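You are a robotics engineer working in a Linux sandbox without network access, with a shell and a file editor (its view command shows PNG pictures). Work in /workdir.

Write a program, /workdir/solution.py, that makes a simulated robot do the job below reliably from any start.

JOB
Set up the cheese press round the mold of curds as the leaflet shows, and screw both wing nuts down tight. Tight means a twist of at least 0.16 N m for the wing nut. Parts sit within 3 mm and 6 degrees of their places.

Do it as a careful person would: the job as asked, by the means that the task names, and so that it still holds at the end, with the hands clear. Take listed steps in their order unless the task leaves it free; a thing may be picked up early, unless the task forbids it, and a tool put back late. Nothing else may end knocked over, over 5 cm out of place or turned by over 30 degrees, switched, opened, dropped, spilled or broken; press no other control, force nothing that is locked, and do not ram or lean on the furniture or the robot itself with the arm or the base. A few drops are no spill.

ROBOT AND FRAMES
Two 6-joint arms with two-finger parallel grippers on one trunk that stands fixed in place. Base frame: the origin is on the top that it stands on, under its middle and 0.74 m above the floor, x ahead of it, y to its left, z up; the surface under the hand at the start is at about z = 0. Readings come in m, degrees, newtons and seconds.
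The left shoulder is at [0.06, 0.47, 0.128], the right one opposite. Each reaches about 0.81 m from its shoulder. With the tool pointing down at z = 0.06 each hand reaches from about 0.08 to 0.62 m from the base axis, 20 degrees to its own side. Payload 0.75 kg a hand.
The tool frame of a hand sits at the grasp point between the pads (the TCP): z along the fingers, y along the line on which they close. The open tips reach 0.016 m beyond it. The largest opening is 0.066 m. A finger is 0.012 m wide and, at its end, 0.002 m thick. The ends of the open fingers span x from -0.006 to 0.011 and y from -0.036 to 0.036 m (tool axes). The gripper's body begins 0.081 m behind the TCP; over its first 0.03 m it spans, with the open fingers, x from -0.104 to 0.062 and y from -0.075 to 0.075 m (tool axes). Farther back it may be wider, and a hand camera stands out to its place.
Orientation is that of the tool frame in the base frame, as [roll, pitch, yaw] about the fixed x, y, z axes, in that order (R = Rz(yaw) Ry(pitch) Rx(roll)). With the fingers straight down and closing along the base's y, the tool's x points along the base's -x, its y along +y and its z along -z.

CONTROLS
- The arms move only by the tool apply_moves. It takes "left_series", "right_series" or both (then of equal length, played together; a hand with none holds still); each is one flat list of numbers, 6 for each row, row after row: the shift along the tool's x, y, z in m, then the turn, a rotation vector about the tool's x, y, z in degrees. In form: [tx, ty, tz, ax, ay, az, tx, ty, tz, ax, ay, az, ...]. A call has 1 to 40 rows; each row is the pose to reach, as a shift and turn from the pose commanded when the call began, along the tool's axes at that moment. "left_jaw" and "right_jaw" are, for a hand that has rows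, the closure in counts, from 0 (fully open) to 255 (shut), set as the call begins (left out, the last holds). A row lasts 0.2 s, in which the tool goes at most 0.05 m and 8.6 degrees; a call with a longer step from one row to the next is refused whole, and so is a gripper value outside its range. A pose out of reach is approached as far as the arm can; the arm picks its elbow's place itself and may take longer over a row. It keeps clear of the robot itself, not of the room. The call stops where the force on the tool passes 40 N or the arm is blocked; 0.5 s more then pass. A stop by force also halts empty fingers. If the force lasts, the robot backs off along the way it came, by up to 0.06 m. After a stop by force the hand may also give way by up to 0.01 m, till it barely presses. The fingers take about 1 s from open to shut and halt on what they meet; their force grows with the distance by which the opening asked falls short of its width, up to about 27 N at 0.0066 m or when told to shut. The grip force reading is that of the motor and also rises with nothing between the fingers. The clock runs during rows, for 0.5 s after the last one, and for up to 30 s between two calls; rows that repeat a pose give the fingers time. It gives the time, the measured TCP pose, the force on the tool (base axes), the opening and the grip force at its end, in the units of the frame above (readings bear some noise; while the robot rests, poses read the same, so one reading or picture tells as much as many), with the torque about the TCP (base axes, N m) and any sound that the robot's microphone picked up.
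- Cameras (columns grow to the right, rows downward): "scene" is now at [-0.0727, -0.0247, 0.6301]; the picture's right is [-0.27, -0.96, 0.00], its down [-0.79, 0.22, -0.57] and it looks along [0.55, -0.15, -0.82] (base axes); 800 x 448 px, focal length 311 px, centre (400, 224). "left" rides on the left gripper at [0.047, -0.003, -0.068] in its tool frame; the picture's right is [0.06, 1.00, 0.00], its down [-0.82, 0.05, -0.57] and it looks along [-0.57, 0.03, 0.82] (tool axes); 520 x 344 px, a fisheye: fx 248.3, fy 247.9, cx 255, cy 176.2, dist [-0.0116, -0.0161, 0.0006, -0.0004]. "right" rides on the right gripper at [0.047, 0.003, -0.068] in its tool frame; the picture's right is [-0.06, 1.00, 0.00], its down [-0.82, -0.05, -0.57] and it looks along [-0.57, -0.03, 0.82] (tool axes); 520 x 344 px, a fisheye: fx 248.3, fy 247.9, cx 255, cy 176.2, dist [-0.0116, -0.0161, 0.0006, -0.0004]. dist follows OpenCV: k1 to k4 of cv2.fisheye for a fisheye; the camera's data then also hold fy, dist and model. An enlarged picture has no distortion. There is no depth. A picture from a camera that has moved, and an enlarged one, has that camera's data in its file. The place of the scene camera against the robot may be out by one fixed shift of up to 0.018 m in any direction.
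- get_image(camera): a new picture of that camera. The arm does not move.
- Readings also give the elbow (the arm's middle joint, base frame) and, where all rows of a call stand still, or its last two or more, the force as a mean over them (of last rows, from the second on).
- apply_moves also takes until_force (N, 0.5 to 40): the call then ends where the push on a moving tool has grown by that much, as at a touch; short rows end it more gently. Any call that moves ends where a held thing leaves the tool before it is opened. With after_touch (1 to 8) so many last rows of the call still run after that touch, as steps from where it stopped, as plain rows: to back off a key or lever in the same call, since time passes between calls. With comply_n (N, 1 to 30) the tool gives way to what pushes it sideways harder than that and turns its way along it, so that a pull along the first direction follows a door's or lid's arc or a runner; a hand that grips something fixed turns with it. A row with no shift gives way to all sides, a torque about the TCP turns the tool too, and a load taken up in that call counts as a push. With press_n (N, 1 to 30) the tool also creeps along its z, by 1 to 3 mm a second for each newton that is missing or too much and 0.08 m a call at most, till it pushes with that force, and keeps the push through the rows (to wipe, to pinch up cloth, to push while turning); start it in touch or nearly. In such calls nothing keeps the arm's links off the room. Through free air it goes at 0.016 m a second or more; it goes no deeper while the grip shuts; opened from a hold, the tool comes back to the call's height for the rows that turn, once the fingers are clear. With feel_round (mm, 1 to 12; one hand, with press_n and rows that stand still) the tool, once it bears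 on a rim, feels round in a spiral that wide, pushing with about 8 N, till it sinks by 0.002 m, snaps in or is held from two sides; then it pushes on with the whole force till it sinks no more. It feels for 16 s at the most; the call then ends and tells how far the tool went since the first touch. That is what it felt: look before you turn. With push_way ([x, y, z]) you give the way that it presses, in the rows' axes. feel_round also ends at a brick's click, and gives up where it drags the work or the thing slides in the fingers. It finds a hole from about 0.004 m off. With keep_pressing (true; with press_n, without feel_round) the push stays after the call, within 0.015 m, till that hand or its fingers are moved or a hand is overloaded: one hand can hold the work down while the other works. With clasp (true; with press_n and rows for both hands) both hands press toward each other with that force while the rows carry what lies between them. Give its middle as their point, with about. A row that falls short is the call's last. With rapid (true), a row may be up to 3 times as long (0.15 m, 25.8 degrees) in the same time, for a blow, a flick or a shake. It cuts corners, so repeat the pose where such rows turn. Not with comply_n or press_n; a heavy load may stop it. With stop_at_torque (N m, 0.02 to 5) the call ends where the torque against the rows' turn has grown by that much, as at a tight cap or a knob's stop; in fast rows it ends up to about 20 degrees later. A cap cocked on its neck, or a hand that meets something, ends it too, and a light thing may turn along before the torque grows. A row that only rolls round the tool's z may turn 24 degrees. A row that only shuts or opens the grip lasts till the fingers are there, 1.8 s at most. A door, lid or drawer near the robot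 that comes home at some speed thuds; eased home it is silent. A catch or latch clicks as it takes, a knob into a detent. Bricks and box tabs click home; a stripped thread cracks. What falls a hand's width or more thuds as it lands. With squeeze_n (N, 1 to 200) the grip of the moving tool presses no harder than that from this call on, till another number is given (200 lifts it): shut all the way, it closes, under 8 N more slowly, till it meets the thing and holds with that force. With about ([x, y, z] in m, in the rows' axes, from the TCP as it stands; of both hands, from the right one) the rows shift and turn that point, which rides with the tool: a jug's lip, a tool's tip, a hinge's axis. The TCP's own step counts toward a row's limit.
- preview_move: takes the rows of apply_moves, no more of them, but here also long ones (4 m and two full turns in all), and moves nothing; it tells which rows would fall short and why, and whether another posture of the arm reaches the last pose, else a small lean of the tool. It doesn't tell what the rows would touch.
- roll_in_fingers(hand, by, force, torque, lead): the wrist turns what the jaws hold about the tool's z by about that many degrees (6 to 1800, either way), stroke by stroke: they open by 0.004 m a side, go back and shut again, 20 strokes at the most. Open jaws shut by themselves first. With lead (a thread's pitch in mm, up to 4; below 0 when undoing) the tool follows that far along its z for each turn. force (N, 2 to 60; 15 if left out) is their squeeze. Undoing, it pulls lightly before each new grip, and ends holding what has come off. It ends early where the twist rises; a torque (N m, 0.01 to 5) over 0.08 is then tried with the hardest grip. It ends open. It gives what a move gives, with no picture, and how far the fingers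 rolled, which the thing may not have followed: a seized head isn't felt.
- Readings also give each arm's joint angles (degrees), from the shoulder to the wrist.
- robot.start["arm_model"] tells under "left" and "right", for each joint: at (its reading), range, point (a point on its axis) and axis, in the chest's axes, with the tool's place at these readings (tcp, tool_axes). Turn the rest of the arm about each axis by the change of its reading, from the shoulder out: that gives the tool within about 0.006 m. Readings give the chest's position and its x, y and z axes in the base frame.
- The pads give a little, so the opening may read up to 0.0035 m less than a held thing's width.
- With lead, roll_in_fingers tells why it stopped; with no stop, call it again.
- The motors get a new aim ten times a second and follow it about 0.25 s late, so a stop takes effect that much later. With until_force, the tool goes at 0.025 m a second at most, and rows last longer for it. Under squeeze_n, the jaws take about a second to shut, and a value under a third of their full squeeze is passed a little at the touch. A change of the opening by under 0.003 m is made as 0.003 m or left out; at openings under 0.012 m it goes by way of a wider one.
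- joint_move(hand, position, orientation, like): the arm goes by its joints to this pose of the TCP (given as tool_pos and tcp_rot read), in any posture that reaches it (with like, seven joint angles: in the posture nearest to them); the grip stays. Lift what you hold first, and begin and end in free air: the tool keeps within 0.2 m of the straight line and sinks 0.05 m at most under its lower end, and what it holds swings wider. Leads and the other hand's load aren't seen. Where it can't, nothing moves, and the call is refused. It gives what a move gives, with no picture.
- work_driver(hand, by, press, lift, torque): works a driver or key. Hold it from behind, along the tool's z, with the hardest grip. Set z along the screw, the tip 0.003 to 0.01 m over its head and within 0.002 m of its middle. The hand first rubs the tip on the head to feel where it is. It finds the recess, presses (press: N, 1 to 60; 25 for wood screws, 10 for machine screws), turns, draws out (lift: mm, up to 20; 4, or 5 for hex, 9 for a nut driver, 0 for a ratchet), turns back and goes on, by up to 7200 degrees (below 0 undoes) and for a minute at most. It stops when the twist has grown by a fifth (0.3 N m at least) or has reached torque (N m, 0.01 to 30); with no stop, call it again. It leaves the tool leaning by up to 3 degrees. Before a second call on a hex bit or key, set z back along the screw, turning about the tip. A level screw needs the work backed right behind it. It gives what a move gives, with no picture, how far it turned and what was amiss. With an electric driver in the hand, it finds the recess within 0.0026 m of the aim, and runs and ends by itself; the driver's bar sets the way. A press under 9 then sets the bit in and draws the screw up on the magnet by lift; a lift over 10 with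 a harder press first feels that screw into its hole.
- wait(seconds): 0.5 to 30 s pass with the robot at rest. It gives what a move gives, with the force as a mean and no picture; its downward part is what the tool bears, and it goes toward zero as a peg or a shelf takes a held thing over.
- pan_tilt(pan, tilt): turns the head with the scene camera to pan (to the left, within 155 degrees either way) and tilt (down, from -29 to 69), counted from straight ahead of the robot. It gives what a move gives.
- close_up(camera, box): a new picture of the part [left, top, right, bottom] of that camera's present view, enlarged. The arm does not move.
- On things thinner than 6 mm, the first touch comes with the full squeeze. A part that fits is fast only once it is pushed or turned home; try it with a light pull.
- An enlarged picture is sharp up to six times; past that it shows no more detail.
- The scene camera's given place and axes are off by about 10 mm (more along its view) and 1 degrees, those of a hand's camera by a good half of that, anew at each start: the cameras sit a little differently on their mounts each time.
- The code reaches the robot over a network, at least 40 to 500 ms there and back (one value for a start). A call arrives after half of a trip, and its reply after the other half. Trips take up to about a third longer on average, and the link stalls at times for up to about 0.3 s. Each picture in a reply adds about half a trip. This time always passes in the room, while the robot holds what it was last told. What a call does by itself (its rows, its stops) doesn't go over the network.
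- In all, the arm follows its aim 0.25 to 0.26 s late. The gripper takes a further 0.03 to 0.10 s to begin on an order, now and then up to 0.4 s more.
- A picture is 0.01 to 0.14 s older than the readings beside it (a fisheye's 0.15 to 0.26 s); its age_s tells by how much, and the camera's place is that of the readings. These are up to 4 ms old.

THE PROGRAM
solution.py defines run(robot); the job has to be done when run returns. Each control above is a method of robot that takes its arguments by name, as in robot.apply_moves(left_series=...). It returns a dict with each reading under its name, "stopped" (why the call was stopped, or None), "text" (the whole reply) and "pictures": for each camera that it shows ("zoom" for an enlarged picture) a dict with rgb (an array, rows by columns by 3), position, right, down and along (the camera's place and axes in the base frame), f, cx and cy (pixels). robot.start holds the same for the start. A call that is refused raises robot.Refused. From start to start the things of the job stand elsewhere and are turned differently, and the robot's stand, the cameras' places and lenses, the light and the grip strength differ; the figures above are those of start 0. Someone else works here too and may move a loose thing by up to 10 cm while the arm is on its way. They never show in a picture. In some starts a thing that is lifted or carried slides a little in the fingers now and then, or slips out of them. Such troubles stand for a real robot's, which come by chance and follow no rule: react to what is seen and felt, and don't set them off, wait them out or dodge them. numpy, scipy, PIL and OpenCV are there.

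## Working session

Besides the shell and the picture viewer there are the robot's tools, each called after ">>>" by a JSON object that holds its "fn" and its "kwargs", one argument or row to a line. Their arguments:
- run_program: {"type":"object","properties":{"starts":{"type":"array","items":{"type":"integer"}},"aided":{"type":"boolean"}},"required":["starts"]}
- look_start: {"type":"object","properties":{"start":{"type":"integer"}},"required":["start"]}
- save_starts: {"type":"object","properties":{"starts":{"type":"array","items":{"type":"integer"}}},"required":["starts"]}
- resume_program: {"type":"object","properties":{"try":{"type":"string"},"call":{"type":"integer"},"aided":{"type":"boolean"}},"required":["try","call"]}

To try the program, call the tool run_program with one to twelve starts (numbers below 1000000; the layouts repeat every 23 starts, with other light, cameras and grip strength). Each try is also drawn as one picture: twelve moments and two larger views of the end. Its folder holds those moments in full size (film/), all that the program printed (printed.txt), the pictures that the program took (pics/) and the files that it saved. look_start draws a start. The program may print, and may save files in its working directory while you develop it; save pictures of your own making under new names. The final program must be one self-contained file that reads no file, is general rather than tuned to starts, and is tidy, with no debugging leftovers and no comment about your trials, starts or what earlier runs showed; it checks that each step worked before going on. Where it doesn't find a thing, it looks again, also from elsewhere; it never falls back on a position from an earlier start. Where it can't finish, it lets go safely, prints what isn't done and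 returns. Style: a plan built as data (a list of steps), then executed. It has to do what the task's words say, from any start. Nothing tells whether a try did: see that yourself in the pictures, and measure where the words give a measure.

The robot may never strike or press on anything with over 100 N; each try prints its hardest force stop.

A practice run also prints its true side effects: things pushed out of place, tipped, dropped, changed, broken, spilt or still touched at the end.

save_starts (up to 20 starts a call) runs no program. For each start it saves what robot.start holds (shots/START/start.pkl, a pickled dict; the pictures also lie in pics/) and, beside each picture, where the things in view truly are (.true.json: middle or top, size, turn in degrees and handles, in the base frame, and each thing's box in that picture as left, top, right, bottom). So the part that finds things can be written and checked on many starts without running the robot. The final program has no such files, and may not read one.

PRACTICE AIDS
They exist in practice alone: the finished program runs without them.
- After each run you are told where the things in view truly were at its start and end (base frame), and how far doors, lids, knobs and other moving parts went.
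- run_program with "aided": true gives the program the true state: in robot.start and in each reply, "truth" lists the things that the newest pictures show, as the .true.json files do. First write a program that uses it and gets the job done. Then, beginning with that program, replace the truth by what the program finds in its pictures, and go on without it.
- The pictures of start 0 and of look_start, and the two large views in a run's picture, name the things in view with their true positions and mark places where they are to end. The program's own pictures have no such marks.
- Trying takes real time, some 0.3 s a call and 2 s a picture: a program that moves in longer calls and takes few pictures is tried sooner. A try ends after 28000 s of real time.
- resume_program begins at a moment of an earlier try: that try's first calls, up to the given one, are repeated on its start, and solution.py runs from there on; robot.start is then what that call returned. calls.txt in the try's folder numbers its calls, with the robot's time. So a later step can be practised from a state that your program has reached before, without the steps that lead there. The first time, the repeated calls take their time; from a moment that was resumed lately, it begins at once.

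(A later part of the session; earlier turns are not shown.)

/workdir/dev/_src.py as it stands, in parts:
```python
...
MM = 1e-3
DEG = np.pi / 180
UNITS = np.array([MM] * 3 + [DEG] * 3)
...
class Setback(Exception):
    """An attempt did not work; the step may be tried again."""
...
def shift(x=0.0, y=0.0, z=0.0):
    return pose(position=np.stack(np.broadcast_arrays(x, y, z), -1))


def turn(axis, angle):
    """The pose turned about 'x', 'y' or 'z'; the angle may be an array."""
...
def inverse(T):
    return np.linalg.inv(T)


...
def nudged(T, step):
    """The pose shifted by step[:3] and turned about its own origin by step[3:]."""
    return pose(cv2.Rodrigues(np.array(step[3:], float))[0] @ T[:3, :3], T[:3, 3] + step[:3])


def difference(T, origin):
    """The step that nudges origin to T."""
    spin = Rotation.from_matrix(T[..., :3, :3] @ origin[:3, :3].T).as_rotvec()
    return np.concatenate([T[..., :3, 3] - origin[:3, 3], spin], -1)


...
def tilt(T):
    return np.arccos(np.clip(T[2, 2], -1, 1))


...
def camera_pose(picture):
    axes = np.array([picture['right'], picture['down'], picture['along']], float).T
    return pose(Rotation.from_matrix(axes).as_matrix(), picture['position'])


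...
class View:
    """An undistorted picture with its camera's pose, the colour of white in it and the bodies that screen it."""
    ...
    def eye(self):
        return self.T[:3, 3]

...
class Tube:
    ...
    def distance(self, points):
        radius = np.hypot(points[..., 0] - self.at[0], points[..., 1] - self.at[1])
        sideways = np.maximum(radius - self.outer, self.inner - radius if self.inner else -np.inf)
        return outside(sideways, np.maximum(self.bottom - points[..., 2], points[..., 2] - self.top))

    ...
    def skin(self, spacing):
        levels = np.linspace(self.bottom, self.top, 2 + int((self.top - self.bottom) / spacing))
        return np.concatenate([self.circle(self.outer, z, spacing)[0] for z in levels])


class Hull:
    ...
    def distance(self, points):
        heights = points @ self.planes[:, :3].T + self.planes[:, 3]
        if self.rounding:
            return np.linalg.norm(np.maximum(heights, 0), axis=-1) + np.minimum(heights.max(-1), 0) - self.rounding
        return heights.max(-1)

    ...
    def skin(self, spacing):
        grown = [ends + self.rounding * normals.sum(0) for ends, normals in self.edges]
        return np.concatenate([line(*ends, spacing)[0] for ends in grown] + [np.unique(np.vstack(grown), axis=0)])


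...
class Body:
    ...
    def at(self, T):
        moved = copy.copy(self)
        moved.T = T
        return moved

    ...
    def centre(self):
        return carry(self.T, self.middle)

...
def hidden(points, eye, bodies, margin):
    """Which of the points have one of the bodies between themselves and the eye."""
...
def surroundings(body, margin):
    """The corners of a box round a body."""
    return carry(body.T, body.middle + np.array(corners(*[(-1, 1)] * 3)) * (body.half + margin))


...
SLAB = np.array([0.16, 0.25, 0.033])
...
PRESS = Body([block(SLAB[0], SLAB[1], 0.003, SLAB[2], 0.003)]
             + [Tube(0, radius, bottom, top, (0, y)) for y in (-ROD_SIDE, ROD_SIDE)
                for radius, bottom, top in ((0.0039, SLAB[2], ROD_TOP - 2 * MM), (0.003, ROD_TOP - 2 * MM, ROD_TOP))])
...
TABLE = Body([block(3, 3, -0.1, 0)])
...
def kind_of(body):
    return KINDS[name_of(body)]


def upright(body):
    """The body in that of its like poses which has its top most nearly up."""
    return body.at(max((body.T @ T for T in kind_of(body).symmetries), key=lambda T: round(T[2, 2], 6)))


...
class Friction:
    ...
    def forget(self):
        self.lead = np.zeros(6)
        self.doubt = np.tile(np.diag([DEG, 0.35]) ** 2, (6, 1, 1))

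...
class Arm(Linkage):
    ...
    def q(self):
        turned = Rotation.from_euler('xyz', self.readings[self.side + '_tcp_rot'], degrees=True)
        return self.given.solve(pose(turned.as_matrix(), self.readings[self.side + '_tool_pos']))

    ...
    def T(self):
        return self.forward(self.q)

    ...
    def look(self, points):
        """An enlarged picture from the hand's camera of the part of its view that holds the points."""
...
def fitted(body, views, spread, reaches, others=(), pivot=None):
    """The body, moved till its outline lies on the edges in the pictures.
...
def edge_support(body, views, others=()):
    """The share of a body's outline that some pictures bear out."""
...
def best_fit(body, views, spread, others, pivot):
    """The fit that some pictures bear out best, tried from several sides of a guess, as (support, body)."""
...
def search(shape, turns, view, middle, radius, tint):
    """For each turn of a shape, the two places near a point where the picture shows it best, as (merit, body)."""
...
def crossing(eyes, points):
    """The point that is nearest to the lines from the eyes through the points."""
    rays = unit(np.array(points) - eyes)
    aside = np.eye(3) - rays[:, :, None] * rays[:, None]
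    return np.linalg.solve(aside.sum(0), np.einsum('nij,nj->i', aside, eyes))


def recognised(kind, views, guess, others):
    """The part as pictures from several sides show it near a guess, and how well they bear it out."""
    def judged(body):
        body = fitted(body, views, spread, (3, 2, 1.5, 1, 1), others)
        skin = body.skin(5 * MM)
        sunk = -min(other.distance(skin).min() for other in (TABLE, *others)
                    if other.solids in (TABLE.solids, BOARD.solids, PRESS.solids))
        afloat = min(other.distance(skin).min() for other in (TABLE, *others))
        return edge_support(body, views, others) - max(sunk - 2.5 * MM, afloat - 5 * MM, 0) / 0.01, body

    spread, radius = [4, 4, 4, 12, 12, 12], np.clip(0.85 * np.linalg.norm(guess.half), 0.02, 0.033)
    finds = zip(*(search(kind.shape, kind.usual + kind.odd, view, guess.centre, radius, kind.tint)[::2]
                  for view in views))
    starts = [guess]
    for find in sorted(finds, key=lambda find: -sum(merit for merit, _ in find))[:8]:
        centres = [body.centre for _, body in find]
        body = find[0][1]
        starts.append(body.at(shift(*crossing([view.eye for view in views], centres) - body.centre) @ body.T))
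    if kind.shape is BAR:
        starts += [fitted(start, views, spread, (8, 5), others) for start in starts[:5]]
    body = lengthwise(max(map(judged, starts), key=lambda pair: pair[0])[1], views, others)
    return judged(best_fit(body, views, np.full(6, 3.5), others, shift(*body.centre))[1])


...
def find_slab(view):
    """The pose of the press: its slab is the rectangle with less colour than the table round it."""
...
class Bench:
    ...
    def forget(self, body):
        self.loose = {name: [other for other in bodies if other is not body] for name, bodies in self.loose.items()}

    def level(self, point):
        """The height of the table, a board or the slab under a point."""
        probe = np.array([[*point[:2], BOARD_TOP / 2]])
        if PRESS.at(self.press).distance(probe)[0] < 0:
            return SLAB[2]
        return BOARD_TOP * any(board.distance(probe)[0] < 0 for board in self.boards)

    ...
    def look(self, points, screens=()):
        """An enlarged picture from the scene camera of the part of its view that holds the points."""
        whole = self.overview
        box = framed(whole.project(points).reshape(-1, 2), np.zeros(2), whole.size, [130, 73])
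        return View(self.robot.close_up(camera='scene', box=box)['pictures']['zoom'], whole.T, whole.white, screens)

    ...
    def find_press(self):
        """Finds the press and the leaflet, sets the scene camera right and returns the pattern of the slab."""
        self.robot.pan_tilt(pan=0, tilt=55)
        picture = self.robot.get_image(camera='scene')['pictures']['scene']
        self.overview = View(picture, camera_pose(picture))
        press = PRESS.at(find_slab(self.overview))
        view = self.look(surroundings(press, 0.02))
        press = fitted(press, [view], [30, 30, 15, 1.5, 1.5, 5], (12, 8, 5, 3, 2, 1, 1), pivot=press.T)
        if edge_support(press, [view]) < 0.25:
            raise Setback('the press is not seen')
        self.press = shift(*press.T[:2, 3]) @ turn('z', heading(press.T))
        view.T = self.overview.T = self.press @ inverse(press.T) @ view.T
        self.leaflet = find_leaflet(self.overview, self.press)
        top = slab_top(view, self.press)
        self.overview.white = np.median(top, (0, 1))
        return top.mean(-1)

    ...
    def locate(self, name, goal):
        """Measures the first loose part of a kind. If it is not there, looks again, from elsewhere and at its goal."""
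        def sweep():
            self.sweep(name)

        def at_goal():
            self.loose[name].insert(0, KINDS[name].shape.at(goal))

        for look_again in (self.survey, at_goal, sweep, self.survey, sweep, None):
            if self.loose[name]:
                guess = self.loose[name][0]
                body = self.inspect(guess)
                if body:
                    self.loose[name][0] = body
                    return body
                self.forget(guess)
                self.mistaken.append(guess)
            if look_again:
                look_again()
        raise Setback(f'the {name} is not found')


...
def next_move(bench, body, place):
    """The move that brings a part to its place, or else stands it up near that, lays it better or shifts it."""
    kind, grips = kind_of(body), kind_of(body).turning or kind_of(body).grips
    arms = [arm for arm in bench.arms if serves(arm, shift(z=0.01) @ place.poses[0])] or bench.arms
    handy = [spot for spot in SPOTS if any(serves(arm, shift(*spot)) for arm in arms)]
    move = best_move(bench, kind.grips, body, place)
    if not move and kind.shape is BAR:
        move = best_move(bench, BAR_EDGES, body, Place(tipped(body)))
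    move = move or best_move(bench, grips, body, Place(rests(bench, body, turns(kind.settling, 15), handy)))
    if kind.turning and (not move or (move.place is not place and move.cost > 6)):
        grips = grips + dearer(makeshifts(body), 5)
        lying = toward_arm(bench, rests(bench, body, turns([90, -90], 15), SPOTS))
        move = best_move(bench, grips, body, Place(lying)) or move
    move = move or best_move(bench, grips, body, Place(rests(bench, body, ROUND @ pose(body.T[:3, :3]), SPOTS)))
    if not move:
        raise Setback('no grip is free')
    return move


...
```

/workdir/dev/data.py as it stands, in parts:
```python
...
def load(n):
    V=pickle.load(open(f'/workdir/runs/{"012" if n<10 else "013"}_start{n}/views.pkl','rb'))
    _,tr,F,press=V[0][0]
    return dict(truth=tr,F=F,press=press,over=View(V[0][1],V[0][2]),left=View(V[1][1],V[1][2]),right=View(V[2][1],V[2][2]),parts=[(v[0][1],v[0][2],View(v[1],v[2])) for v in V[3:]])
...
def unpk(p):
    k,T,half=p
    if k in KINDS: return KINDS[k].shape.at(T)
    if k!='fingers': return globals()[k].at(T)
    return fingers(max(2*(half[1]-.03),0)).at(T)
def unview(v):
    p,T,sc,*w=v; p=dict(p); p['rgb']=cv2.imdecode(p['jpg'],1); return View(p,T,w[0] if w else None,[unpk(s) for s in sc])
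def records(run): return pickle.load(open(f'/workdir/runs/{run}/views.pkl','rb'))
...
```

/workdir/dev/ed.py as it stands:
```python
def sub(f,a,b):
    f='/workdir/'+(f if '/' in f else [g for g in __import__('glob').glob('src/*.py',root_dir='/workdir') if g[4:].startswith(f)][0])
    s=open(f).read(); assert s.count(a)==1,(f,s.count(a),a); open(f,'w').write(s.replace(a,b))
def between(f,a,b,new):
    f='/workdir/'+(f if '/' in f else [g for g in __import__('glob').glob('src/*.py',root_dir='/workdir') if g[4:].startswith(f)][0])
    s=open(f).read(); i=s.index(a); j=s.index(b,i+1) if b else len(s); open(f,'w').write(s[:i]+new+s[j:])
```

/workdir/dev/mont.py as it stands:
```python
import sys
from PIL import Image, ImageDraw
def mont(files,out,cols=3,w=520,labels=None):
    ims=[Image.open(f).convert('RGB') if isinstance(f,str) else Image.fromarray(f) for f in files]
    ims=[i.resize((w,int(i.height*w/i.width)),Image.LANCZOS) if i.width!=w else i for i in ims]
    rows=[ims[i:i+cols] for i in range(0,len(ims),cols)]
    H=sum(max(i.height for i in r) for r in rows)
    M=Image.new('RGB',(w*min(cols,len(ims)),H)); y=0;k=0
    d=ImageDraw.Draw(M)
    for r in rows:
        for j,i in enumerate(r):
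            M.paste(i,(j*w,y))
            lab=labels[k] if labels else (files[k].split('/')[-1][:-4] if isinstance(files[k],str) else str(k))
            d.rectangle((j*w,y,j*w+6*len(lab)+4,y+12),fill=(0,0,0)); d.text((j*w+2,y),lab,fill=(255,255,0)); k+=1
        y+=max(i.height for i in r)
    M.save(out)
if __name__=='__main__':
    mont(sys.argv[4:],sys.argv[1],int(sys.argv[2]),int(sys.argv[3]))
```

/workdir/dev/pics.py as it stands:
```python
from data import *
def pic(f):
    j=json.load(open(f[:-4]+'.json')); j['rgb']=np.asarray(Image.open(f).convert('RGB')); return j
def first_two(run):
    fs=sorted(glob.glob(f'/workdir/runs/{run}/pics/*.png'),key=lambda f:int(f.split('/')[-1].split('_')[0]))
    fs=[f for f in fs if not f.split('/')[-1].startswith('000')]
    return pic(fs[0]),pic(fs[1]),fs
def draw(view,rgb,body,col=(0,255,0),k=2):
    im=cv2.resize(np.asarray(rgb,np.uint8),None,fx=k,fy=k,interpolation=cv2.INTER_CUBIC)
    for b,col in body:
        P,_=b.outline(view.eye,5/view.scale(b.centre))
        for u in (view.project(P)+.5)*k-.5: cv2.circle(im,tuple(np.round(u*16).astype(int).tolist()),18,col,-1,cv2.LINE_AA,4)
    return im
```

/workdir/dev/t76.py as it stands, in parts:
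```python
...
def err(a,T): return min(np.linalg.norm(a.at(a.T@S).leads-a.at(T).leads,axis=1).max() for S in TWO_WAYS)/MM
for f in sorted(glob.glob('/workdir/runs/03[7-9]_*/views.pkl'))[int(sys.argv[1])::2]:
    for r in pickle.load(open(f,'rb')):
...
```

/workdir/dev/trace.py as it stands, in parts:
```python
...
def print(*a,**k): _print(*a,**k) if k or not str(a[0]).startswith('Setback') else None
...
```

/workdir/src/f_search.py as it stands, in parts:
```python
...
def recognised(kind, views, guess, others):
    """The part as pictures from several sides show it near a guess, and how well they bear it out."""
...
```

View /workdir/dev/sheet.png

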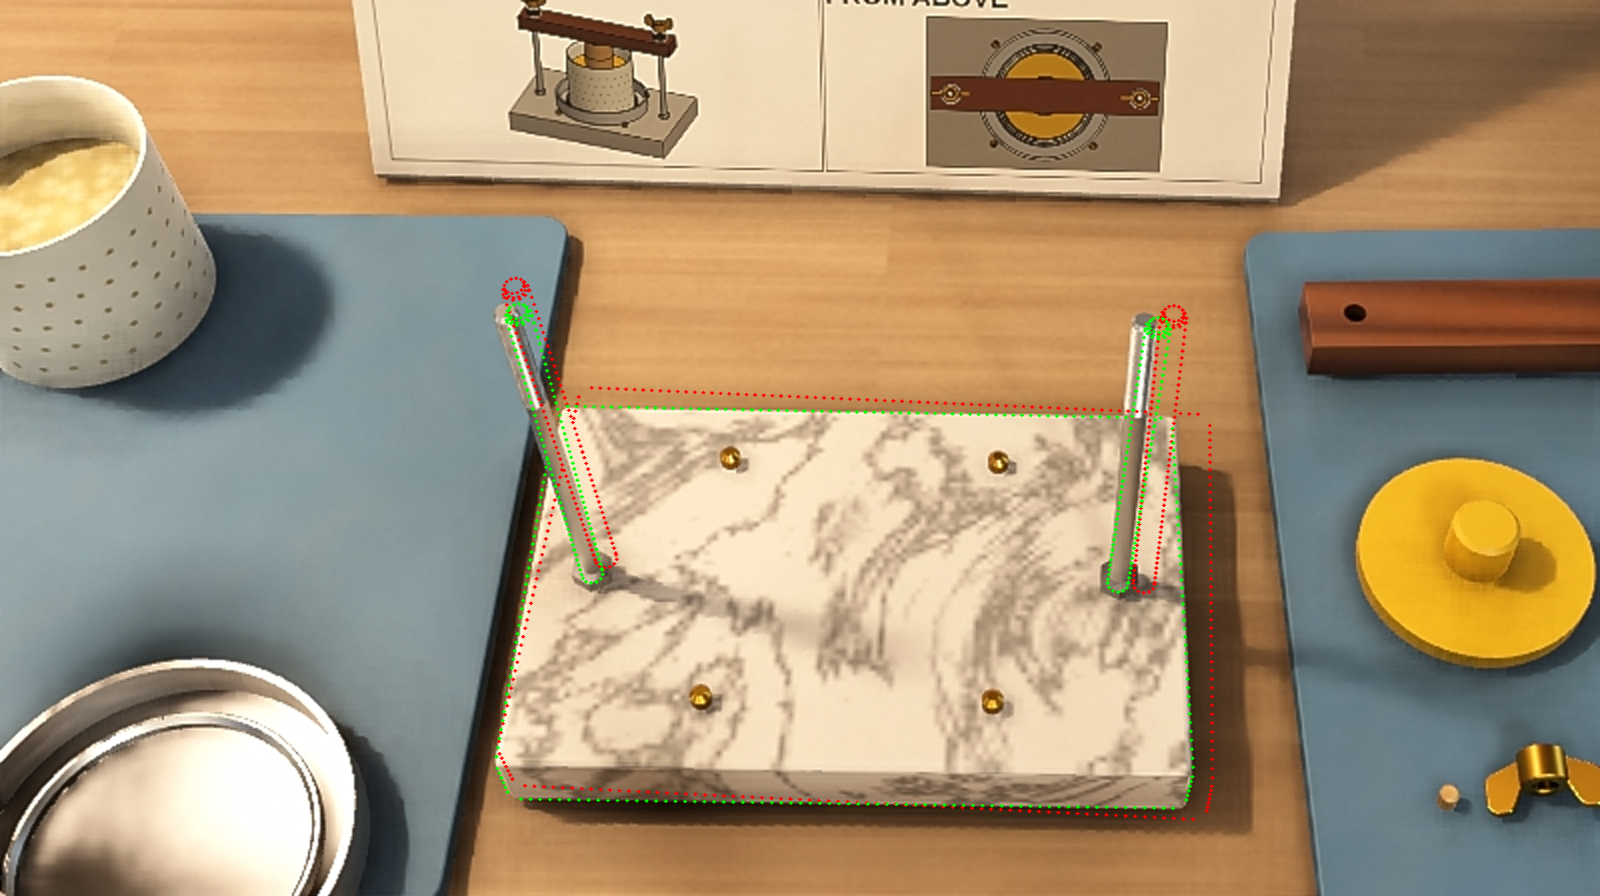

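```bash
cd /workdir/dev && cat > t82.py <<'E'
from pics import *
import os,sys
seen=set(); runs=[]
for d in sorted(glob.glob('/workdir/runs/0[34]*_start*'),reverse=True):
    n=d.split('start')[1]
    if n not in seen and os.path.exists(d+'/pics'): seen.add(n); runs.append(d.split('/')[-1])
for run in runs[int(sys.argv[1])::2]:
    try: o,z,fs=first_two(run)
    except Exception as e: continue
    if not fs[0].endswith('scene.png'): continue
    over=View(o,camera_pose(o)); p0=PRESS.at(find_slab(over)); view=View(z,over.T); t=time.process_time()
    SP=[30,30,15,1.5,1.5,5]
    p=fitted(p0,[view],SP,(12,8,5,3,2,1,1),pivot=p0.T); s=edge_support(p,[view])
    top=p.T@shift(z=SLAB[2])
    starts=[p.at(top@turn('x',a*DEG)@turn('y',b*DEG)@inverse(top)@p.T) for a in (-2,0,2) for b in (-2,0,2)]
    F=[fitted(b,[view],SP,(4,3,2,1,1),pivot=b.T) for b in starts]; S=np.array([edge_support(b,[view]) for b in F]); q=F[S.argmax()]
    print(run,f'{s:.2f} -> {S.max():.2f} n {np.sum(S>S.max()-.02)} moved {np.abs(p.skin(.05)-q.skin(.05)).max()/MM:.1f}',(difference(q.T,np.eye(4))/UNITS)[2:5].round(1),f'{time.process_time()-t:.1f}s',flush=True)
E
(timeout 550 python3 t82.py 0 > /tmp/o0 & timeout 550 python3 t82.py 1 > /tmp/o1; wait); cat /tmp/o0 /tmp/o1 | wc -l;  cat /tmp/o0 /tmp/o1 | sort -k8 -n -r | head -8; echo; cat /tmp/o0 /tmp/o1 | sort -k4 -n | head -8; cat /tmp/o0 /tmp/o1 | sort -k4 -n | awk '{a[NR]=$4} END {print a[int(NR/2)], a[NR]}'; cat /tmp/o0 /tmp/o1 | sort -k6 -n | head -4
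```

```text
100
042_start460019 0.62 -> 0.89 n 5 moved 4.5 [-18.2   0.4   0.2] 0.6s
037_start47 0.89 -> 0.89 n 6 moved 0.4 [10.1 -0.  -1.1] 0.5s
037_start64 0.89 -> 0.90 n 5 moved 0.3 [ 0.7 -0.7  0.6] 0.5s
042_start483021 0.86 -> 0.87 n 5 moved 0.2 [-20.1  -0.8   0.6] 0.6s
041_start276005 0.89 -> 0.89 n 5 moved 0.2 [-4.  -1.   1.2] 0.6s
041_start230002 0.89 -> 0.89 n 6 moved 0.2 [-14.1  -0.3   0.4] 0.6s
040_start3042 0.86 -> 0.86 n 5 moved 0.2 [-2.  -0.6 -0.3] 0.6s
040_start22 0.90 -> 0.90 n 5 moved 0.2 [-10.2   0.4   0.5] 0.6s

035_start54 0.86 -> 0.86 n 5 moved 0.0 [-10.9  -0.3  -0.2] 0.6s
037_start55 0.86 -> 0.86 n 4 moved 0.0 [-17.2  -0.4  -1. ] 0.6s
037_start59 0.86 -> 0.86 n 5 moved 0.0 [-10.6  -0.2   0.1] 0.6s
040_start3042 0.86 -> 0.86 n 5 moved 0.2 [-2.  -0.6 -0.3] 0.6s
033_start9 0.87 -> 0.87 n 6 moved 0.0 [ 8.7 -0.4  0.3] 0.6s
037_start57 0.88 -> 0.87 n 6 moved 0.0 [ 6.3  0.9 -1.2] 0.6s
037_start58 0.87 -> 0.87 n 4 moved 0.1 [4.1 0.7 0.2] 0.6s
038_start77 0.87 -> 0.87 n 3 moved 0.1 [-12.8   0.7   0.6] 0.6s
0.89 0.92
036_start32 0.89 -> 0.89 n 2 moved 0.0 [11.5  0.2 -0.9] 0.6s
032_start1 0.88 -> 0.88 n 3 moved 0.0 [-28.3   0.2  -0.3] 0.5s
032_start30 0.90 -> 0.90 n 3 moved 0.0 [-6.3  1.  -0.1] 0.5s
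033_start13 0.88 -> 0.88 n 3 moved 0.0 [-0.6 -1.   0. ] 0.5s
```

```bash
cd /workdir/runs/042_start483021; python3 ../../dev/mont.py ../../dev/sheet.png 3 500 v*_305_* v*_375_* v*_388_*; awk '/STEP left collar/,0' trace.txt | grep -v "no move" | cut -c1-150 | sed -n '14,45p'
```

```text
[417]  seen collar 0.62 [293.19  26.32 157.14] tilt 101.3 roll -1 
[417] SETBACK no grip is free ['main', 'persist', 'mount', 'next_move']
[422] found 2 views 2 s {'collar': [[293, 26, 157]], 'nut': [[184, -253, 9], [271, -503, 19]]}
[426]  seen collar 0.69 [293.22  19.92 146.3 ] tilt 51.1 roll 0 
[426] SETBACK no grip is free ['main', 'persist', 'mount', 'next_move']
[431] found 2 views 2 s {'collar': [[293, 20, 146]], 'nut': [[183, -253, 9], [271, -503, 19]]}
[435]  seen collar 0.76 [281.98   9.03 140.32] tilt 99.7 roll -0 
[435] SETBACK no grip is free ['main', 'persist', 'mount', 'next_move']
[440] found 2 views 2 s {'collar': [[282, 9, 140]], 'nut': [[182, -253, 9], [271, -503, 19]]}
[446]  seen collar 0.60 [295.9   20.39 143.78] tilt 49.8 roll 0 
[446] SETBACK no grip is free ['main', 'persist', 'mount', 'next_move']
[451] found 2 views 2 s {'collar': [[296, 20, 144]], 'nut': [[183, -253, 9], [271, -503, 19]]}
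[455]  seen collar 0.92 [293.95  18.74 146.07] tilt 49.8 roll 0 
[455] SETBACK no grip is free ['main', 'persist', 'mount', 'next_move']
[460] found 2 views 2 s {'collar': [[294, 19, 146]], 'nut': [[184, -253, 9], [271, -503, 19]]}
[465]  seen collar 0.86 [293.62  15.56 145.82] tilt 50.7 roll 0 
[465] SETBACK no grip is free ['main', 'persist', 'mount', 'next_move']
[470] found 2 views 2 s {'collar': [[294, 16, 146]], 'nut': [[183, -253, 9], [271, -503, 19]]}
[476]  seen collar 0.86 [292.2   17.72 147.74] tilt 53.6 roll 0 
[476] SETBACK no grip is free ['main', 'persist', 'mount', 'next_move']
[480] found 2 views 2 s {'collar': [[292, 18, 148]], 'nut': [[183, -253, 9], [271, -503, 19]]}
[484]  seen collar 0.86 [291.69  22.8  147.99] tilt 55.3 roll 0 
[484] SETBACK no grip is free ['main', 'persist', 'mount', 'next_move']
[488] found 2 views 2 s {'collar': [[292, 23, 148]], 'nut': [[182, -253, 9], [271, -503, 19]]}
[492]  seen collar 0.75 [305.29  22.96 143.97] tilt 53.5 roll 0 
[492] SETBACK no grip is free ['main', 'persist', 'mount', 'next_move']
[492] STEP clearing the hands t 1591.6
```

View /workdir/dev/sheet.png

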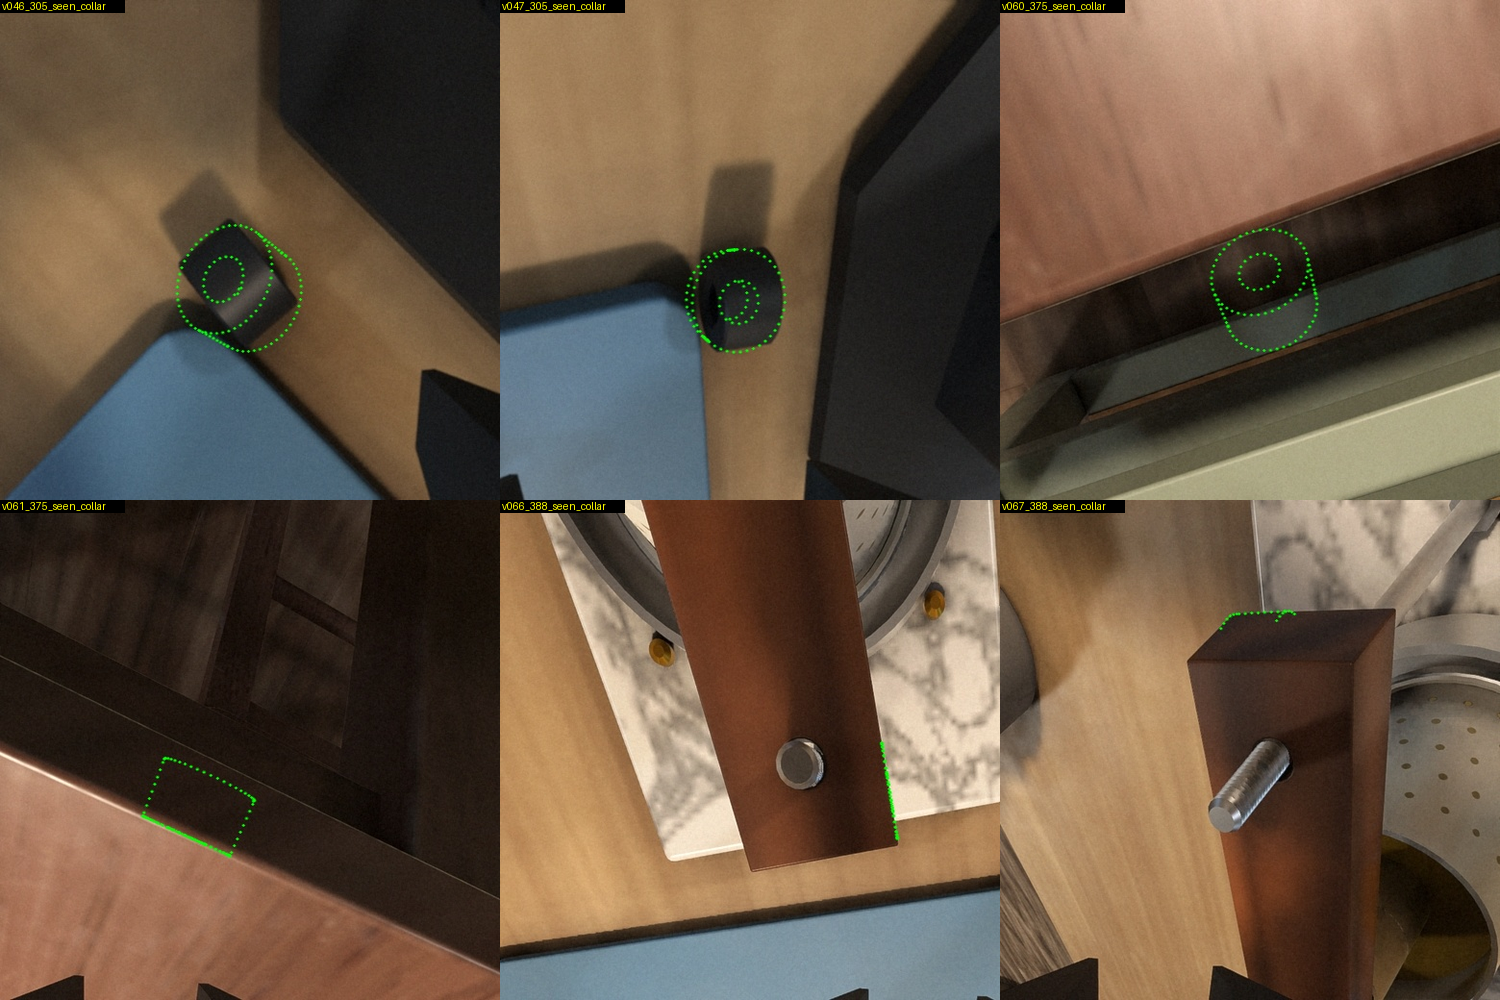

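```bash
cd /workdir/dev && cat > t83.py <<'E'
from data import *
import sys
run,call=sys.argv[1],int(sys.argv[2])
r=[r for r in records(run) if r['call']==call and r['tag']=='seen'][0]
guess=unpk(r['body']); views=[unview(v) for v in r['views']]; others=[unpk(o) for o in r['others']]
kind=kind_of(guess); radius=np.clip(0.85*np.linalg.norm(guess.half),.02,.033)
print('guess',guess.centre/MM,tilt(guess.T)/DEG)
finds=list(zip(*(search(kind.shape,kind.usual+kind.odd,v,guess.centre,radius,kind.tint)[::2] for v in views)))
order=sorted(range(len(finds)),key=lambda i:-sum(m for m,_ in finds[i]))
for i in order[:24]:
    f=finds[i]; b=f[0][1]; b=b.at(shift(*crossing([v.eye for v in views],[x.centre for _,x in f])-b.centre)@b.T)
    o=fitted(b,views,[4,4,4,12,12,12],(3,2,1.5,1,1),others); skin=o.skin(5*MM)
    print('  ',i,np.array([m for m,_ in f]),round(tilt(b.T)/DEG),b.centre/MM,'->',o.centre/MM,round(tilt(o.T)/DEG),round(edge_support(o,views,others),2),'sunk',round(-min(x.distance(skin).min() for x in (TABLE,*others))/MM,1))
E
python3 t83.py 042_start483021 305
```

```text
guess [ 180.36 -527.64   12.13] 44.68892919789959
   0 [0.66 0.81] 0 [ 181.66 -528.54    9.2 ] -> [ 181.93 -529.06    9.6 ] 7 0.5 sunk -0.3
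   2 [0.59 0.87] 45 [ 181.26 -528.54   12.13] -> [ 181.67 -528.43   12.89] 43 0.51 sunk -0.9
   19 [0.69 0.76] 25 [ 181.83 -528.24   10.19] -> [ 181.78 -528.19   10.39] 25 0.54 sunk -0.1
   20 [0.68 0.77] 25 [ 181.09 -528.84   11.16] -> [ 181.61 -528.22   10.34] 25 0.53 sunk -0.2
   23 [0.63 0.76] 25 [ 181.09 -528.84   11.16] -> [ 181.31 -529.2    11.01] 23 0.52 sunk -1.1
   24 [0.66 0.73] 25 [ 181.78 -529.51   12.52] -> [ 182.18 -529.94   13.08] 26 0.49 sunk -1.0
   21 [0.52 0.8 ] 25 [ 180.38 -529.07    9.78] -> [ 180.34 -528.47    8.88] 26 0.48 sunk 1.4
   22 [0.54 0.76] 25 [ 180.38 -529.07    9.78] -> [ 180.71 -529.2     9.96] 20 0.5 sunk -0.4
   30 [0.57 0.72] 25 [ 182.37 -528.76   10.77] -> [ 183.22 -528.76   11.78] 26 0.49 sunk 1.7
   16 [0.5  0.79] 90 [ 181.09 -528.84   11.16] -> [ 181.28 -528.95   12.14] 88 0.73 sunk -1.2
   26 [0.56 0.7 ] 25 [ 181.46 -529.67   10.77] -> [ 181.58 -529.3    10.68] 18 0.45 sunk -0.5
   11 [0.54 0.72] 45 [ 181.62 -528.92   11.57] -> [ 181.71 -528.92   11.98] 39 0.47 sunk -0.4
   27 [0.6  0.65] 25 [ 181.29 -529.07    9.78] -> [ 181.01 -529.38   10.17] 30 0.45 sunk 0.6
   1 [0.59 0.65] 45 [ 182.11 -528.91   14.39] -> [ 181.65 -528.63   13.96] 42 0.45 sunk -1.3
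   29 [0.53 0.7 ] 25 [ 181.09 -528.84   11.16] -> [ 181.16 -527.86   10.18] 32 0.48 sunk 0.9
   25 [0.52 0.7 ] 25 [ 182.52 -528.92   11.56] -> [ 182.24 -529.92   13.17] 26 0.48 sunk -1.1
   28 [0.56 0.66] 25 [ 181.66 -528.54    9.2 ] -> [ 181.44 -528.73    8.13] 28 0.41 sunk 2.3
   13 [0.47 0.71] 90 [ 182.11 -530.69   14.41] -> [ 182.19 -530.81   14.76] 86 0.47 sunk -2.5
   34 [0.53 0.66] 65 [ 181.68 -528.99    9.39] -> [ 181.99 -529.37   10.72] 70 0.5 sunk 1.6
   12 [0.54 0.64] 45 [ 181.11 -529.28   11.37] -> [ 181.29 -529.05   10.65] 47 0.39 sunk 1.5
   31 [0.46 0.7 ] 65 [ 182.79 -531.34   15.71] -> [ 182.84 -531.76   16.12] 66 0.41 sunk -1.5
   6 [0.64 0.52] 45 [ 182.16 -528.54   12.13] -> [ 182.   -528.63   12.41] 38 0.47 sunk -0.9
   32 [0.41 0.74] 65 [ 182.32 -530.92   13.08] -> [ 182.34 -530.84   12.82] 64 0.44 sunk -0.4
   40 [0.45 0.69] 65 [ 178.56 -529.38   14.26] -> [ 178.53 -529.1    13.51] 71 0.51 sunk -1.3
```

```bash
cd /workdir/dev && cat > t84.py <<'E'
from data import *
import sys
out=[]
for f in sorted(glob.glob('/workdir/runs/03[5-9]_*/views.pkl')+glob.glob('/workdir/runs/042_*/views.pkl'))[int(sys.argv[1])::2]:
    for r in pickle.load(open(f,'rb')):
        if r['tag']!='seen': continue
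        b=unpk(r['body']).at(r['result']); views=[unview(v) for v in r['views']]; others=[unpk(o) for o in r['others']]
        s=edge_support(b,views,others); skin=b.skin(.01)
        shown=[np.mean(~hidden(skin,v.eye,others,0.0)) for v in views]
        inside=np.mean(np.min([o.distance(skin) for o in others],0)<-1.5*MM)
        out.append((r['body'][0],b.centre[2]>.036 and abs(b.centre[0]-.3)<.1 and abs(b.centre[1])<.2,f.split('/')[3],r['call'],s,shown,inside))
pickle.dump(out,open(f'/tmp/t84_{sys.argv[1]}.pkl','wb'))
E
(python3 t84.py 0 & python3 t84.py 1; wait); cat > t85.py <<'E'
import pickle,numpy as np
np.set_printoptions(precision=2,suppress=True)
O=pickle.load(open('/tmp/t84_0.pkl','rb'))+pickle.load(open('/tmp/t84_1.pkl','rb'))
for k in sorted({o[:2] for o in O}):
    R=[o for o in O if o[:2]==k and o[4]>.55]; m=np.array([np.mean(o[5]) for o in R])
    print(k[0],bool(k[1]),len(R),'support',np.percentile([o[4] for o in R],[0,5,50]),'shown',np.percentile(m,[0,5,50]))
    for i in np.argsort(m)[:14]:
        if m[i]<.55: print('     ',R[i][2:4],round(R[i][4],2),np.array(R[i][5]),round(R[i][6],2))
E
python3 t85.py
```

```text
bar False 70 support [0.68 0.8  0.88] shown [0.63 0.7  1.  ]
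bar True 87 support [0.8  0.82 0.86] shown [0.93 0.93 0.98]
collar False 151 support [0.62 0.74 0.89] shown [0.92 1.   1.  ]
collar True 127 support [0.57 0.7  0.84] shown [0.12 0.19 0.94]
      ('042_start483021', 408) 0.83 [0.17 0.08] 0.44
      ('042_start483021', 398) 0.7 [0.17 0.08] 0.44
      ('042_start483021', 417) 0.62 [0.22 0.11] 0.33
      ('042_start483021', 476) 0.89 [0.22 0.11] 0.33
      ('042_start483021', 446) 0.6 [0.28 0.06] 0.25
      ('042_start483021', 426) 0.69 [0.03 0.33] 0.31
      ('042_start483021', 484) 0.95 [0.31 0.06] 0.33
      ('042_start483021', 492) 0.78 [0.08 0.33] 0.22
      ('042_start460019', 1705) 0.69 [0.33 0.08] 0.33
      ('042_start483021', 455) 0.91 [0.11 0.33] 0.25
      ('042_start483021', 465) 0.86 [0.14 0.33] 0.25
      ('042_start483021', 388) 0.92 [0.33 0.17] 0.28
      ('042_start483021', 435) 0.76 [0.72 0.11] 0.03
follower False 68 support [0.7  0.78 0.86] shown [0.87 1.   1.  ]
follower True 70 support [0.66 0.7  0.8 ] shown [0.75 0.83 0.88]
mold False 67 support [0.57 0.67 0.76] shown [0.93 0.97 1.  ]
mold True 70 support [0.61 0.65 0.75] shown [0.95 0.97 0.99]
nut False 253 support [0.67 0.74 0.79] shown [0.88 0.95 1.  ]
nut True 195 support [0.64 0.76 0.8 ] shown [0.84 1.   1.  ]
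pan False 67 support [0.58 0.68 0.78] shown [0.87 0.91 1.  ]
pan True 68 support [0.64 0.7  0.75] shown [0.78 0.92 1.  ]
pusher False 89 support [0.68 0.75 0.84] shown [0.94 0.97 1.  ]
pusher True 117 support [0.7  0.76 0.87] shown [0.85 0.85 0.97]
```

```bash
cd /workdir/dev && cat > /tmp/e.py <<'E'
from ed import *
sub('f_search','''        return edge_support(body, views, others) - max(sunk - 2.5 * MM, afloat - 5 * MM, 0) / 0.01, body
''','''        screened = np.mean([hidden(body.skin(0.01), view.eye, others, 0.0) for view in views])
        doubt = max(max(sunk - 2.5 * MM, afloat - 5 * MM) / 0.01, 2 * screened - 0.6, 0)
        return edge_support(body, views, others) - doubt, body
''')
sub('f_search','''for merit, _ in find))[:8]:''','''for merit, _ in find))[:24]:''')
sub('h_bench','''        if edge_support(press, [view]) < 0.25:
''','''        support, press = best_fit(press, [view], np.array([8, 8, 8, 1.5, 1.5, 2]), (), press.T @ shift(z=SLAB[2]))
        if support < 0.4:
''')
E
PYTHONPATH=. python3 /tmp/e.py; cat > t82.py <<'E'
from pics import *
import os,sys
seen=set(); runs=[]
for d in sorted(glob.glob('/workdir/runs/0[34]*_start*'),reverse=True):
    n=d.split('start')[1]
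    if n not in seen and os.path.exists(d+'/pics'): seen.add(n); runs.append(d.split('/')[-1])
rng=np.random.default_rng(1)
for run in runs[int(sys.argv[1])::2]:
    try: o,z,fs=first_two(run)
    except Exception as e: continue
    if not fs[0].endswith('scene.png'): continue
    over=View(o,camera_pose(o)); T0=find_slab(over); view=View(z,over.T)
    SP=[30,30,15,1.5,1.5,5]; R=[]
    for k in range(8):
        p0=PRESS.at(T0 if not k else nudged(T0,rng.normal(0,[4,4,4,.7,.7,1.5])*UNITS))
        p=fitted(p0,[view],SP,(12,8,5,3,2,1,1),pivot=p0.T); s=edge_support(p,[view])
        s2,q=best_fit(p,[view],np.array([8,8,8,1.5,1.5,2]),(),p.T@shift(z=SLAB[2]))
        R.append((s,edge_support(q,[view])))
    R=np.array(R); print(run,*R[0].round(2),(R<.8).sum(0)[0],(R<.8).sum(0)[1],R[:,1].min().round(2),flush=True)
E
(timeout 550 python3 t82.py 0 > /tmp/o0 & timeout 550 python3 t82.py 1 > /tmp/o1; wait); cat /tmp/o0 /tmp/o1 | awk '{n++; a+=$4; b+=$5; if ($5>0 || $3<0.85) print} END {print n, a, b}'
```

```text
042_start483021 0.86 0.87 2 1 0.61
041_start299007 0.9 0.9 3 1 0.64
039_start109 0.89 0.89 1 1 0.64
039_start106 0.9 0.9 1 1 0.64
038_start84 0.89 0.9 1 1 0.49
038_start82 0.89 0.9 2 1 0.69
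037_start64 0.89 0.89 2 2 0.66
037_start55 0.86 0.86 1 1 0.52
036_start72 0.91 0.91 2 1 0.52
035_start54 0.86 0.86 2 1 0.57
035_start27 0.9 0.9 1 1 0.59
034_start15 0.89 0.89 2 1 0.55
033_start9 0.87 0.87 2 1 0.77
033_start2 0.9 0.9 2 1 0.62
033_start0 0.88 0.88 1 1 0.72
042_start460019 0.62 0.89 6 3 0.41
041_start276005 0.89 0.89 2 1 0.67
040_start4056 0.88 0.88 1 1 0.5
039_start118 0.9 0.9 3 2 0.57
039_start108 0.87 0.87 1 1 0.78
039_start105 0.89 0.89 3 3 0.55
038_start83 0.89 0.89 2 1 0.58
038_start70 0.89 0.89 2 1 0.57
037_start62 0.89 0.89 2 2 0.59
037_start53 0.89 0.89 2 1 0.43
036_start51 0.89 0.89 1 1 0.71
034_start5 0.88 0.89 1 1 0.52
034_start10 0.91 0.91 1 1 0.79
032_start1 0.88 0.88 4 2 0.53
100 93 37
```

```bash
cd /workdir/dev && cat > /tmp/e.py <<'E'
from ed import *
between('h_bench','''        press = PRESS.at(find_slab(self.overview))
''','''            raise Setback('the press is not seen')''','''        rough = find_slab(self.overview)
        view = self.look(surroundings(PRESS.at(rough), 0.02))
        starts = (nudged(rough, step) for step in self.chance.normal(0, [4, 4, 6, 1, 1, 1.5], (40, 6)) * UNITS)
        fits = (fitted(PRESS.at(T), [view], [30, 30, 15, 1.5, 1.5, 5], (12, 8, 5, 3, 2, 1, 1), (), T) for T in starts)
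        press = max(fits, key=lambda body: edge_support(body, [view]))
        if edge_support(press, [view]) < 0.5:
''')
E
PYTHONPATH=. python3 /tmp/e.py; cat > t82.py <<'E'
from pics import *
import os,sys
seen=set(); runs=[]
for d in sorted(glob.glob('/workdir/runs/0[34]*_start*'),reverse=True):
    n=d.split('start')[1]
    if n not in seen and os.path.exists(d+'/pics'): seen.add(n); runs.append(d.split('/')[-1])
for run in runs[int(sys.argv[1])::2]:
    try: o,z,fs=first_two(run)
    except Exception as e: continue
    if not fs[0].endswith('scene.png'): continue
    over=View(o,camera_pose(o)); T0=find_slab(over); view=View(z,over.T); rng=np.random.default_rng(0); t=time.process_time()
    SP=[30,30,15,1.5,1.5,5]
    F=[fitted(PRESS.at(T),[view],SP,(12,8,5,3,2,1,1),(),T) for T in [T0]+[nudged(T0,s) for s in rng.normal(0,[4,4,6,1,1,1.5],(40,6))*UNITS]]
    S=np.array([edge_support(b,[view]) for b in F]); i=1+S[1:].argmax()
    print(run,S[0].round(2),S[i].round(2),(S[1:]>S[i]-.02).sum(),(np.abs(F[i].skin(.05)-F[0].skin(.05)).max()/MM).round(2),(np.abs(difference(F[i].T,F[0].T))[3:5].max()/DEG).round(2),round(time.process_time()-t,1),flush=True)
E
(timeout 550 python3 t82.py 0 > /tmp/o0 & timeout 550 python3 t82.py 1 > /tmp/o1; wait); cat /tmp/o0 /tmp/o1 | sort -k4 -n | head -4; echo;  cat /tmp/o0 /tmp/o1 | sort -k5 -n -r | awk 'NR<6||NR==25||NR==50'; cat /tmp/o0 /tmp/o1 | wc -l
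```

```text
035_start34 0.9 0.9 15 0.03 0.01 3.4
037_start47 0.89 0.89 19 0.02 0.0 3.5
042_start460019 0.62 0.89 19 4.64 1.66 3.3
034_start15 0.89 0.89 20 0.2 0.05 3.5

042_start460019 0.62 0.89 19 4.64 1.66 3.3
036_start52 0.89 0.89 31 0.7 0.17 3.2
033_start4 0.9 0.9 36 0.36 0.08 3.7
040_start8113 0.91 0.91 37 0.3 0.07 3.3
037_start53 0.89 0.89 30 0.3 0.06 3.5
035_start31 0.89 0.89 33 0.07 0.02 3.3
034_start5 0.88 0.89 32 0.03 0.0 3.4
100
```

```bash
cd /workdir/dev && cat > /tmp/e.py <<'E'
from ed import *
between('h_bench','''        starts = (nudged(rough''','''            raise Setback('the press is not seen')''','''        starts = [rough] + [nudged(rough, step * UNITS) for step in self.chance.normal(0, [4, 4, 6, 1, 1, 1], (40, 6))]
        fits = [fitted(PRESS.at(T), [view], [30, 30, 15, 1.5, 1.5, 5], (12, 8, 5, 3, 2, 1, 1), (), T) for T in starts]
        supports = np.array([edge_support(fit, [view]) for fit in fits])
        press = fits[np.argmax(supports > supports.max() - 0.02)]
        if supports.max() < 0.5:
''')
E
PYTHONPATH=. python3 /tmp/e.py; sed -n '/def find_press/,/return top.mean/p' ../src/h_bench.py; sed -n '/^def recognised/,$p' ../src/f_search.py
cat > t86.py <<'E'
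from data import *
import sys
out=[]
for f in sorted(glob.glob('/workdir/runs/03[7-9]_*/views.pkl')+glob.glob('/workdir/runs/042_*/views.pkl'))[::-1][int(sys.argv[1])::2]:
    for r in pickle.load(open(f,'rb')):
        if r['tag']!='seen' or r['body'][0] not in('collar','nut','pusher'): continue
        g=unpk(r['body']); views=[unview(v) for v in r['views']]; others=[unpk(o) for o in r['others']]
        b0=g.at(r['result']); s0=edge_support(b0,views,others); t=time.process_time()
        s,b=recognised(kind_of(g),views,g,others)
        sk=b.skin(.003); d=max(b0.distance(sk).max(),b.distance(b0.skin(.003)).max())/MM
        out.append((r['body'][0],f.split('/')[3],r['call'],s0,s,d,tilt(upright(b0).T)/DEG,tilt(upright(b).T)/DEG,b.centre/MM,time.process_time()-t))
    pickle.dump(out,open(f'/tmp/t86_{sys.argv[1]}.pkl','wb'))
E
nohup python3 t86.py 0 >/tmp/o0 2>&1 &
nohup python3 t86.py 1 >/tmp/o1 2>&1 &
sleep 1; echo started
```

```text
    def find_press(self):
        """Finds the press and the leaflet, sets the scene camera right and returns the pattern of the slab."""
        self.robot.pan_tilt(pan=0, tilt=55)
        picture = self.robot.get_image(camera='scene')['pictures']['scene']
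        self.overview = View(picture, camera_pose(picture))
        rough = find_slab(self.overview)
        view = self.look(surroundings(PRESS.at(rough), 0.02))
        starts = [rough] + [nudged(rough, step * UNITS) for step in self.chance.normal(0, [4, 4, 6, 1, 1, 1], (40, 6))]
        fits = [fitted(PRESS.at(T), [view], [30, 30, 15, 1.5, 1.5, 5], (12, 8, 5, 3, 2, 1, 1), (), T) for T in starts]
        supports = np.array([edge_support(fit, [view]) for fit in fits])
        press = fits[np.argmax(supports > supports.max() - 0.02)]
        if supports.max() < 0.5:
            raise Setback('the press is not seen')
        self.press = shift(*press.T[:2, 3]) @ turn('z', heading(press.T))
        view.T = self.overview.T = self.press @ inverse(press.T) @ view.T
        self.leaflet = find_leaflet(self.overview, self.press)
        top = slab_top(view, self.press)
        self.overview.white = np.median(top, (0, 1))
        return top.mean(-1)
def recognised(kind, views, guess, others):
    """The part as pictures from several sides show it near a guess, and how well they bear it out."""
    def judged(body):
        body = fitted(body, views, spread, (3, 2, 1.5, 1, 1), others)
        skin = body.skin(5 * MM)
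        sunk = -min(other.distance(skin).min() for other in (TABLE, *others)
                    if other.solids in (TABLE.solids, BOARD.solids, PRESS.solids))
        afloat = min(other.distance(skin).min() for other in (TABLE, *others))
        screened = np.mean([hidden(body.skin(0.01), view.eye, others, 0.0) for view in views])
        doubt = max(max(sunk - 2.5 * MM, afloat - 5 * MM) / 0.01, 2 * screened - 0.6, 0)
        return edge_support(body, views, others) - doubt, body

    spread, radius = [4, 4, 4, 12, 12, 12], np.clip(0.85 * np.linalg.norm(guess.half), 0.02, 0.033)
    finds = zip(*(search(kind.shape, kind.usual + kind.odd, view, guess.centre, radius, kind.tint)[::2]
                  for view in views))
    starts = [guess]
    for find in sorted(finds, key=lambda find: -sum(merit for merit, _ in find))[:24]:
        centres = [body.centre for _, body in find]
        body = find[0][1]
        starts.append(body.at(shift(*crossing([view.eye for view in views], centres) - body.centre) @ body.T))
    if kind.shape is BAR:
        starts += [fitted(start, views, spread, (8, 5), others) for start in starts[:5]]
    body = lengthwise(max(map(judged, starts), key=lambda pair: pair[0])[1], views, others)
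    return judged(best_fit(body, views, np.full(6, 3.5), others, shift(*body.centre))[1])
started
```

```bash
cd /workdir/dev && cat > /tmp/e.py <<'E'
from ed import *
sub('h_bench','''    def level(self, point):''','''    def reject(self, body):
        """Drops a find that has led nowhere, so that others get their turn."""
        self.forget(body)
        self.mistaken.append(body)

    def level(self, point):''')
sub('h_bench','''                self.forget(guess)
                self.mistaken.append(guess)
''','''                self.reject(guess)
''')
sub('k_plan','''    if not move:
        raise Setback('no grip is free')''','''    if not move:
        bench.reject(body)
        raise Setback('no grip is free')''')
E
PYTHONPATH=. python3 /tmp/e.py; cat t70.py; R=../runs/041_start483021; wc -l $R/calls.txt; grep -n "jaw" $R/calls.txt | cut -c1-140 | tail -12; sed -n '255,262p' $R/calls.txt | cut -c1-160
```

```text
import glob,json,sys
from PIL import Image,ImageDraw
d='/workdir/runs/'+sys.argv[1]+'/'; a,b=map(float,sys.argv[2:4]); n=int(sys.argv[4]) if len(sys.argv)>4 else 5
pc=[c for c in (l.split() for l in open(d+'calls.txt')) if c[3] in('close_up','get_image')]
P=sorted(glob.glob(d+'pics/*.png'),key=lambda p:int(p.split('/')[-1].split('_')[0]))
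S=[(c,p) for c,p in zip(pc[::-1],P[::-1]) if a<float(c[1])<b][::-1]; w=1300//n
W=Image.new('RGB',(w*n,w*((len(S)+n-1)//n)))
for i,(c,p) in enumerate(S):
    im=Image.open(p).convert('RGB'); im.thumbnail((w,w)); ImageDraw.Draw(im).text((3,3),f'{c[0]} {c[1]}s',fill=(0,255,0)); W.paste(im,(w*(i%n),w*(i//n)))
W.save('/workdir/dev/sheet.png'); print(len(S))
1172 ../runs/041_start483021/calls.txt
255 608.0 s close_up
256 616.5 s apply_moves
257 617.0 s close_up
258 621.2 s apply_moves
259 621.7 s close_up
260 627.2 s apply_moves
261 629.3 s apply_moves
262 631.3 s apply_moves
```

```bash
cd /workdir/dev && python3 t70.py 041_start483021 600 900 6
```

```text
34
```

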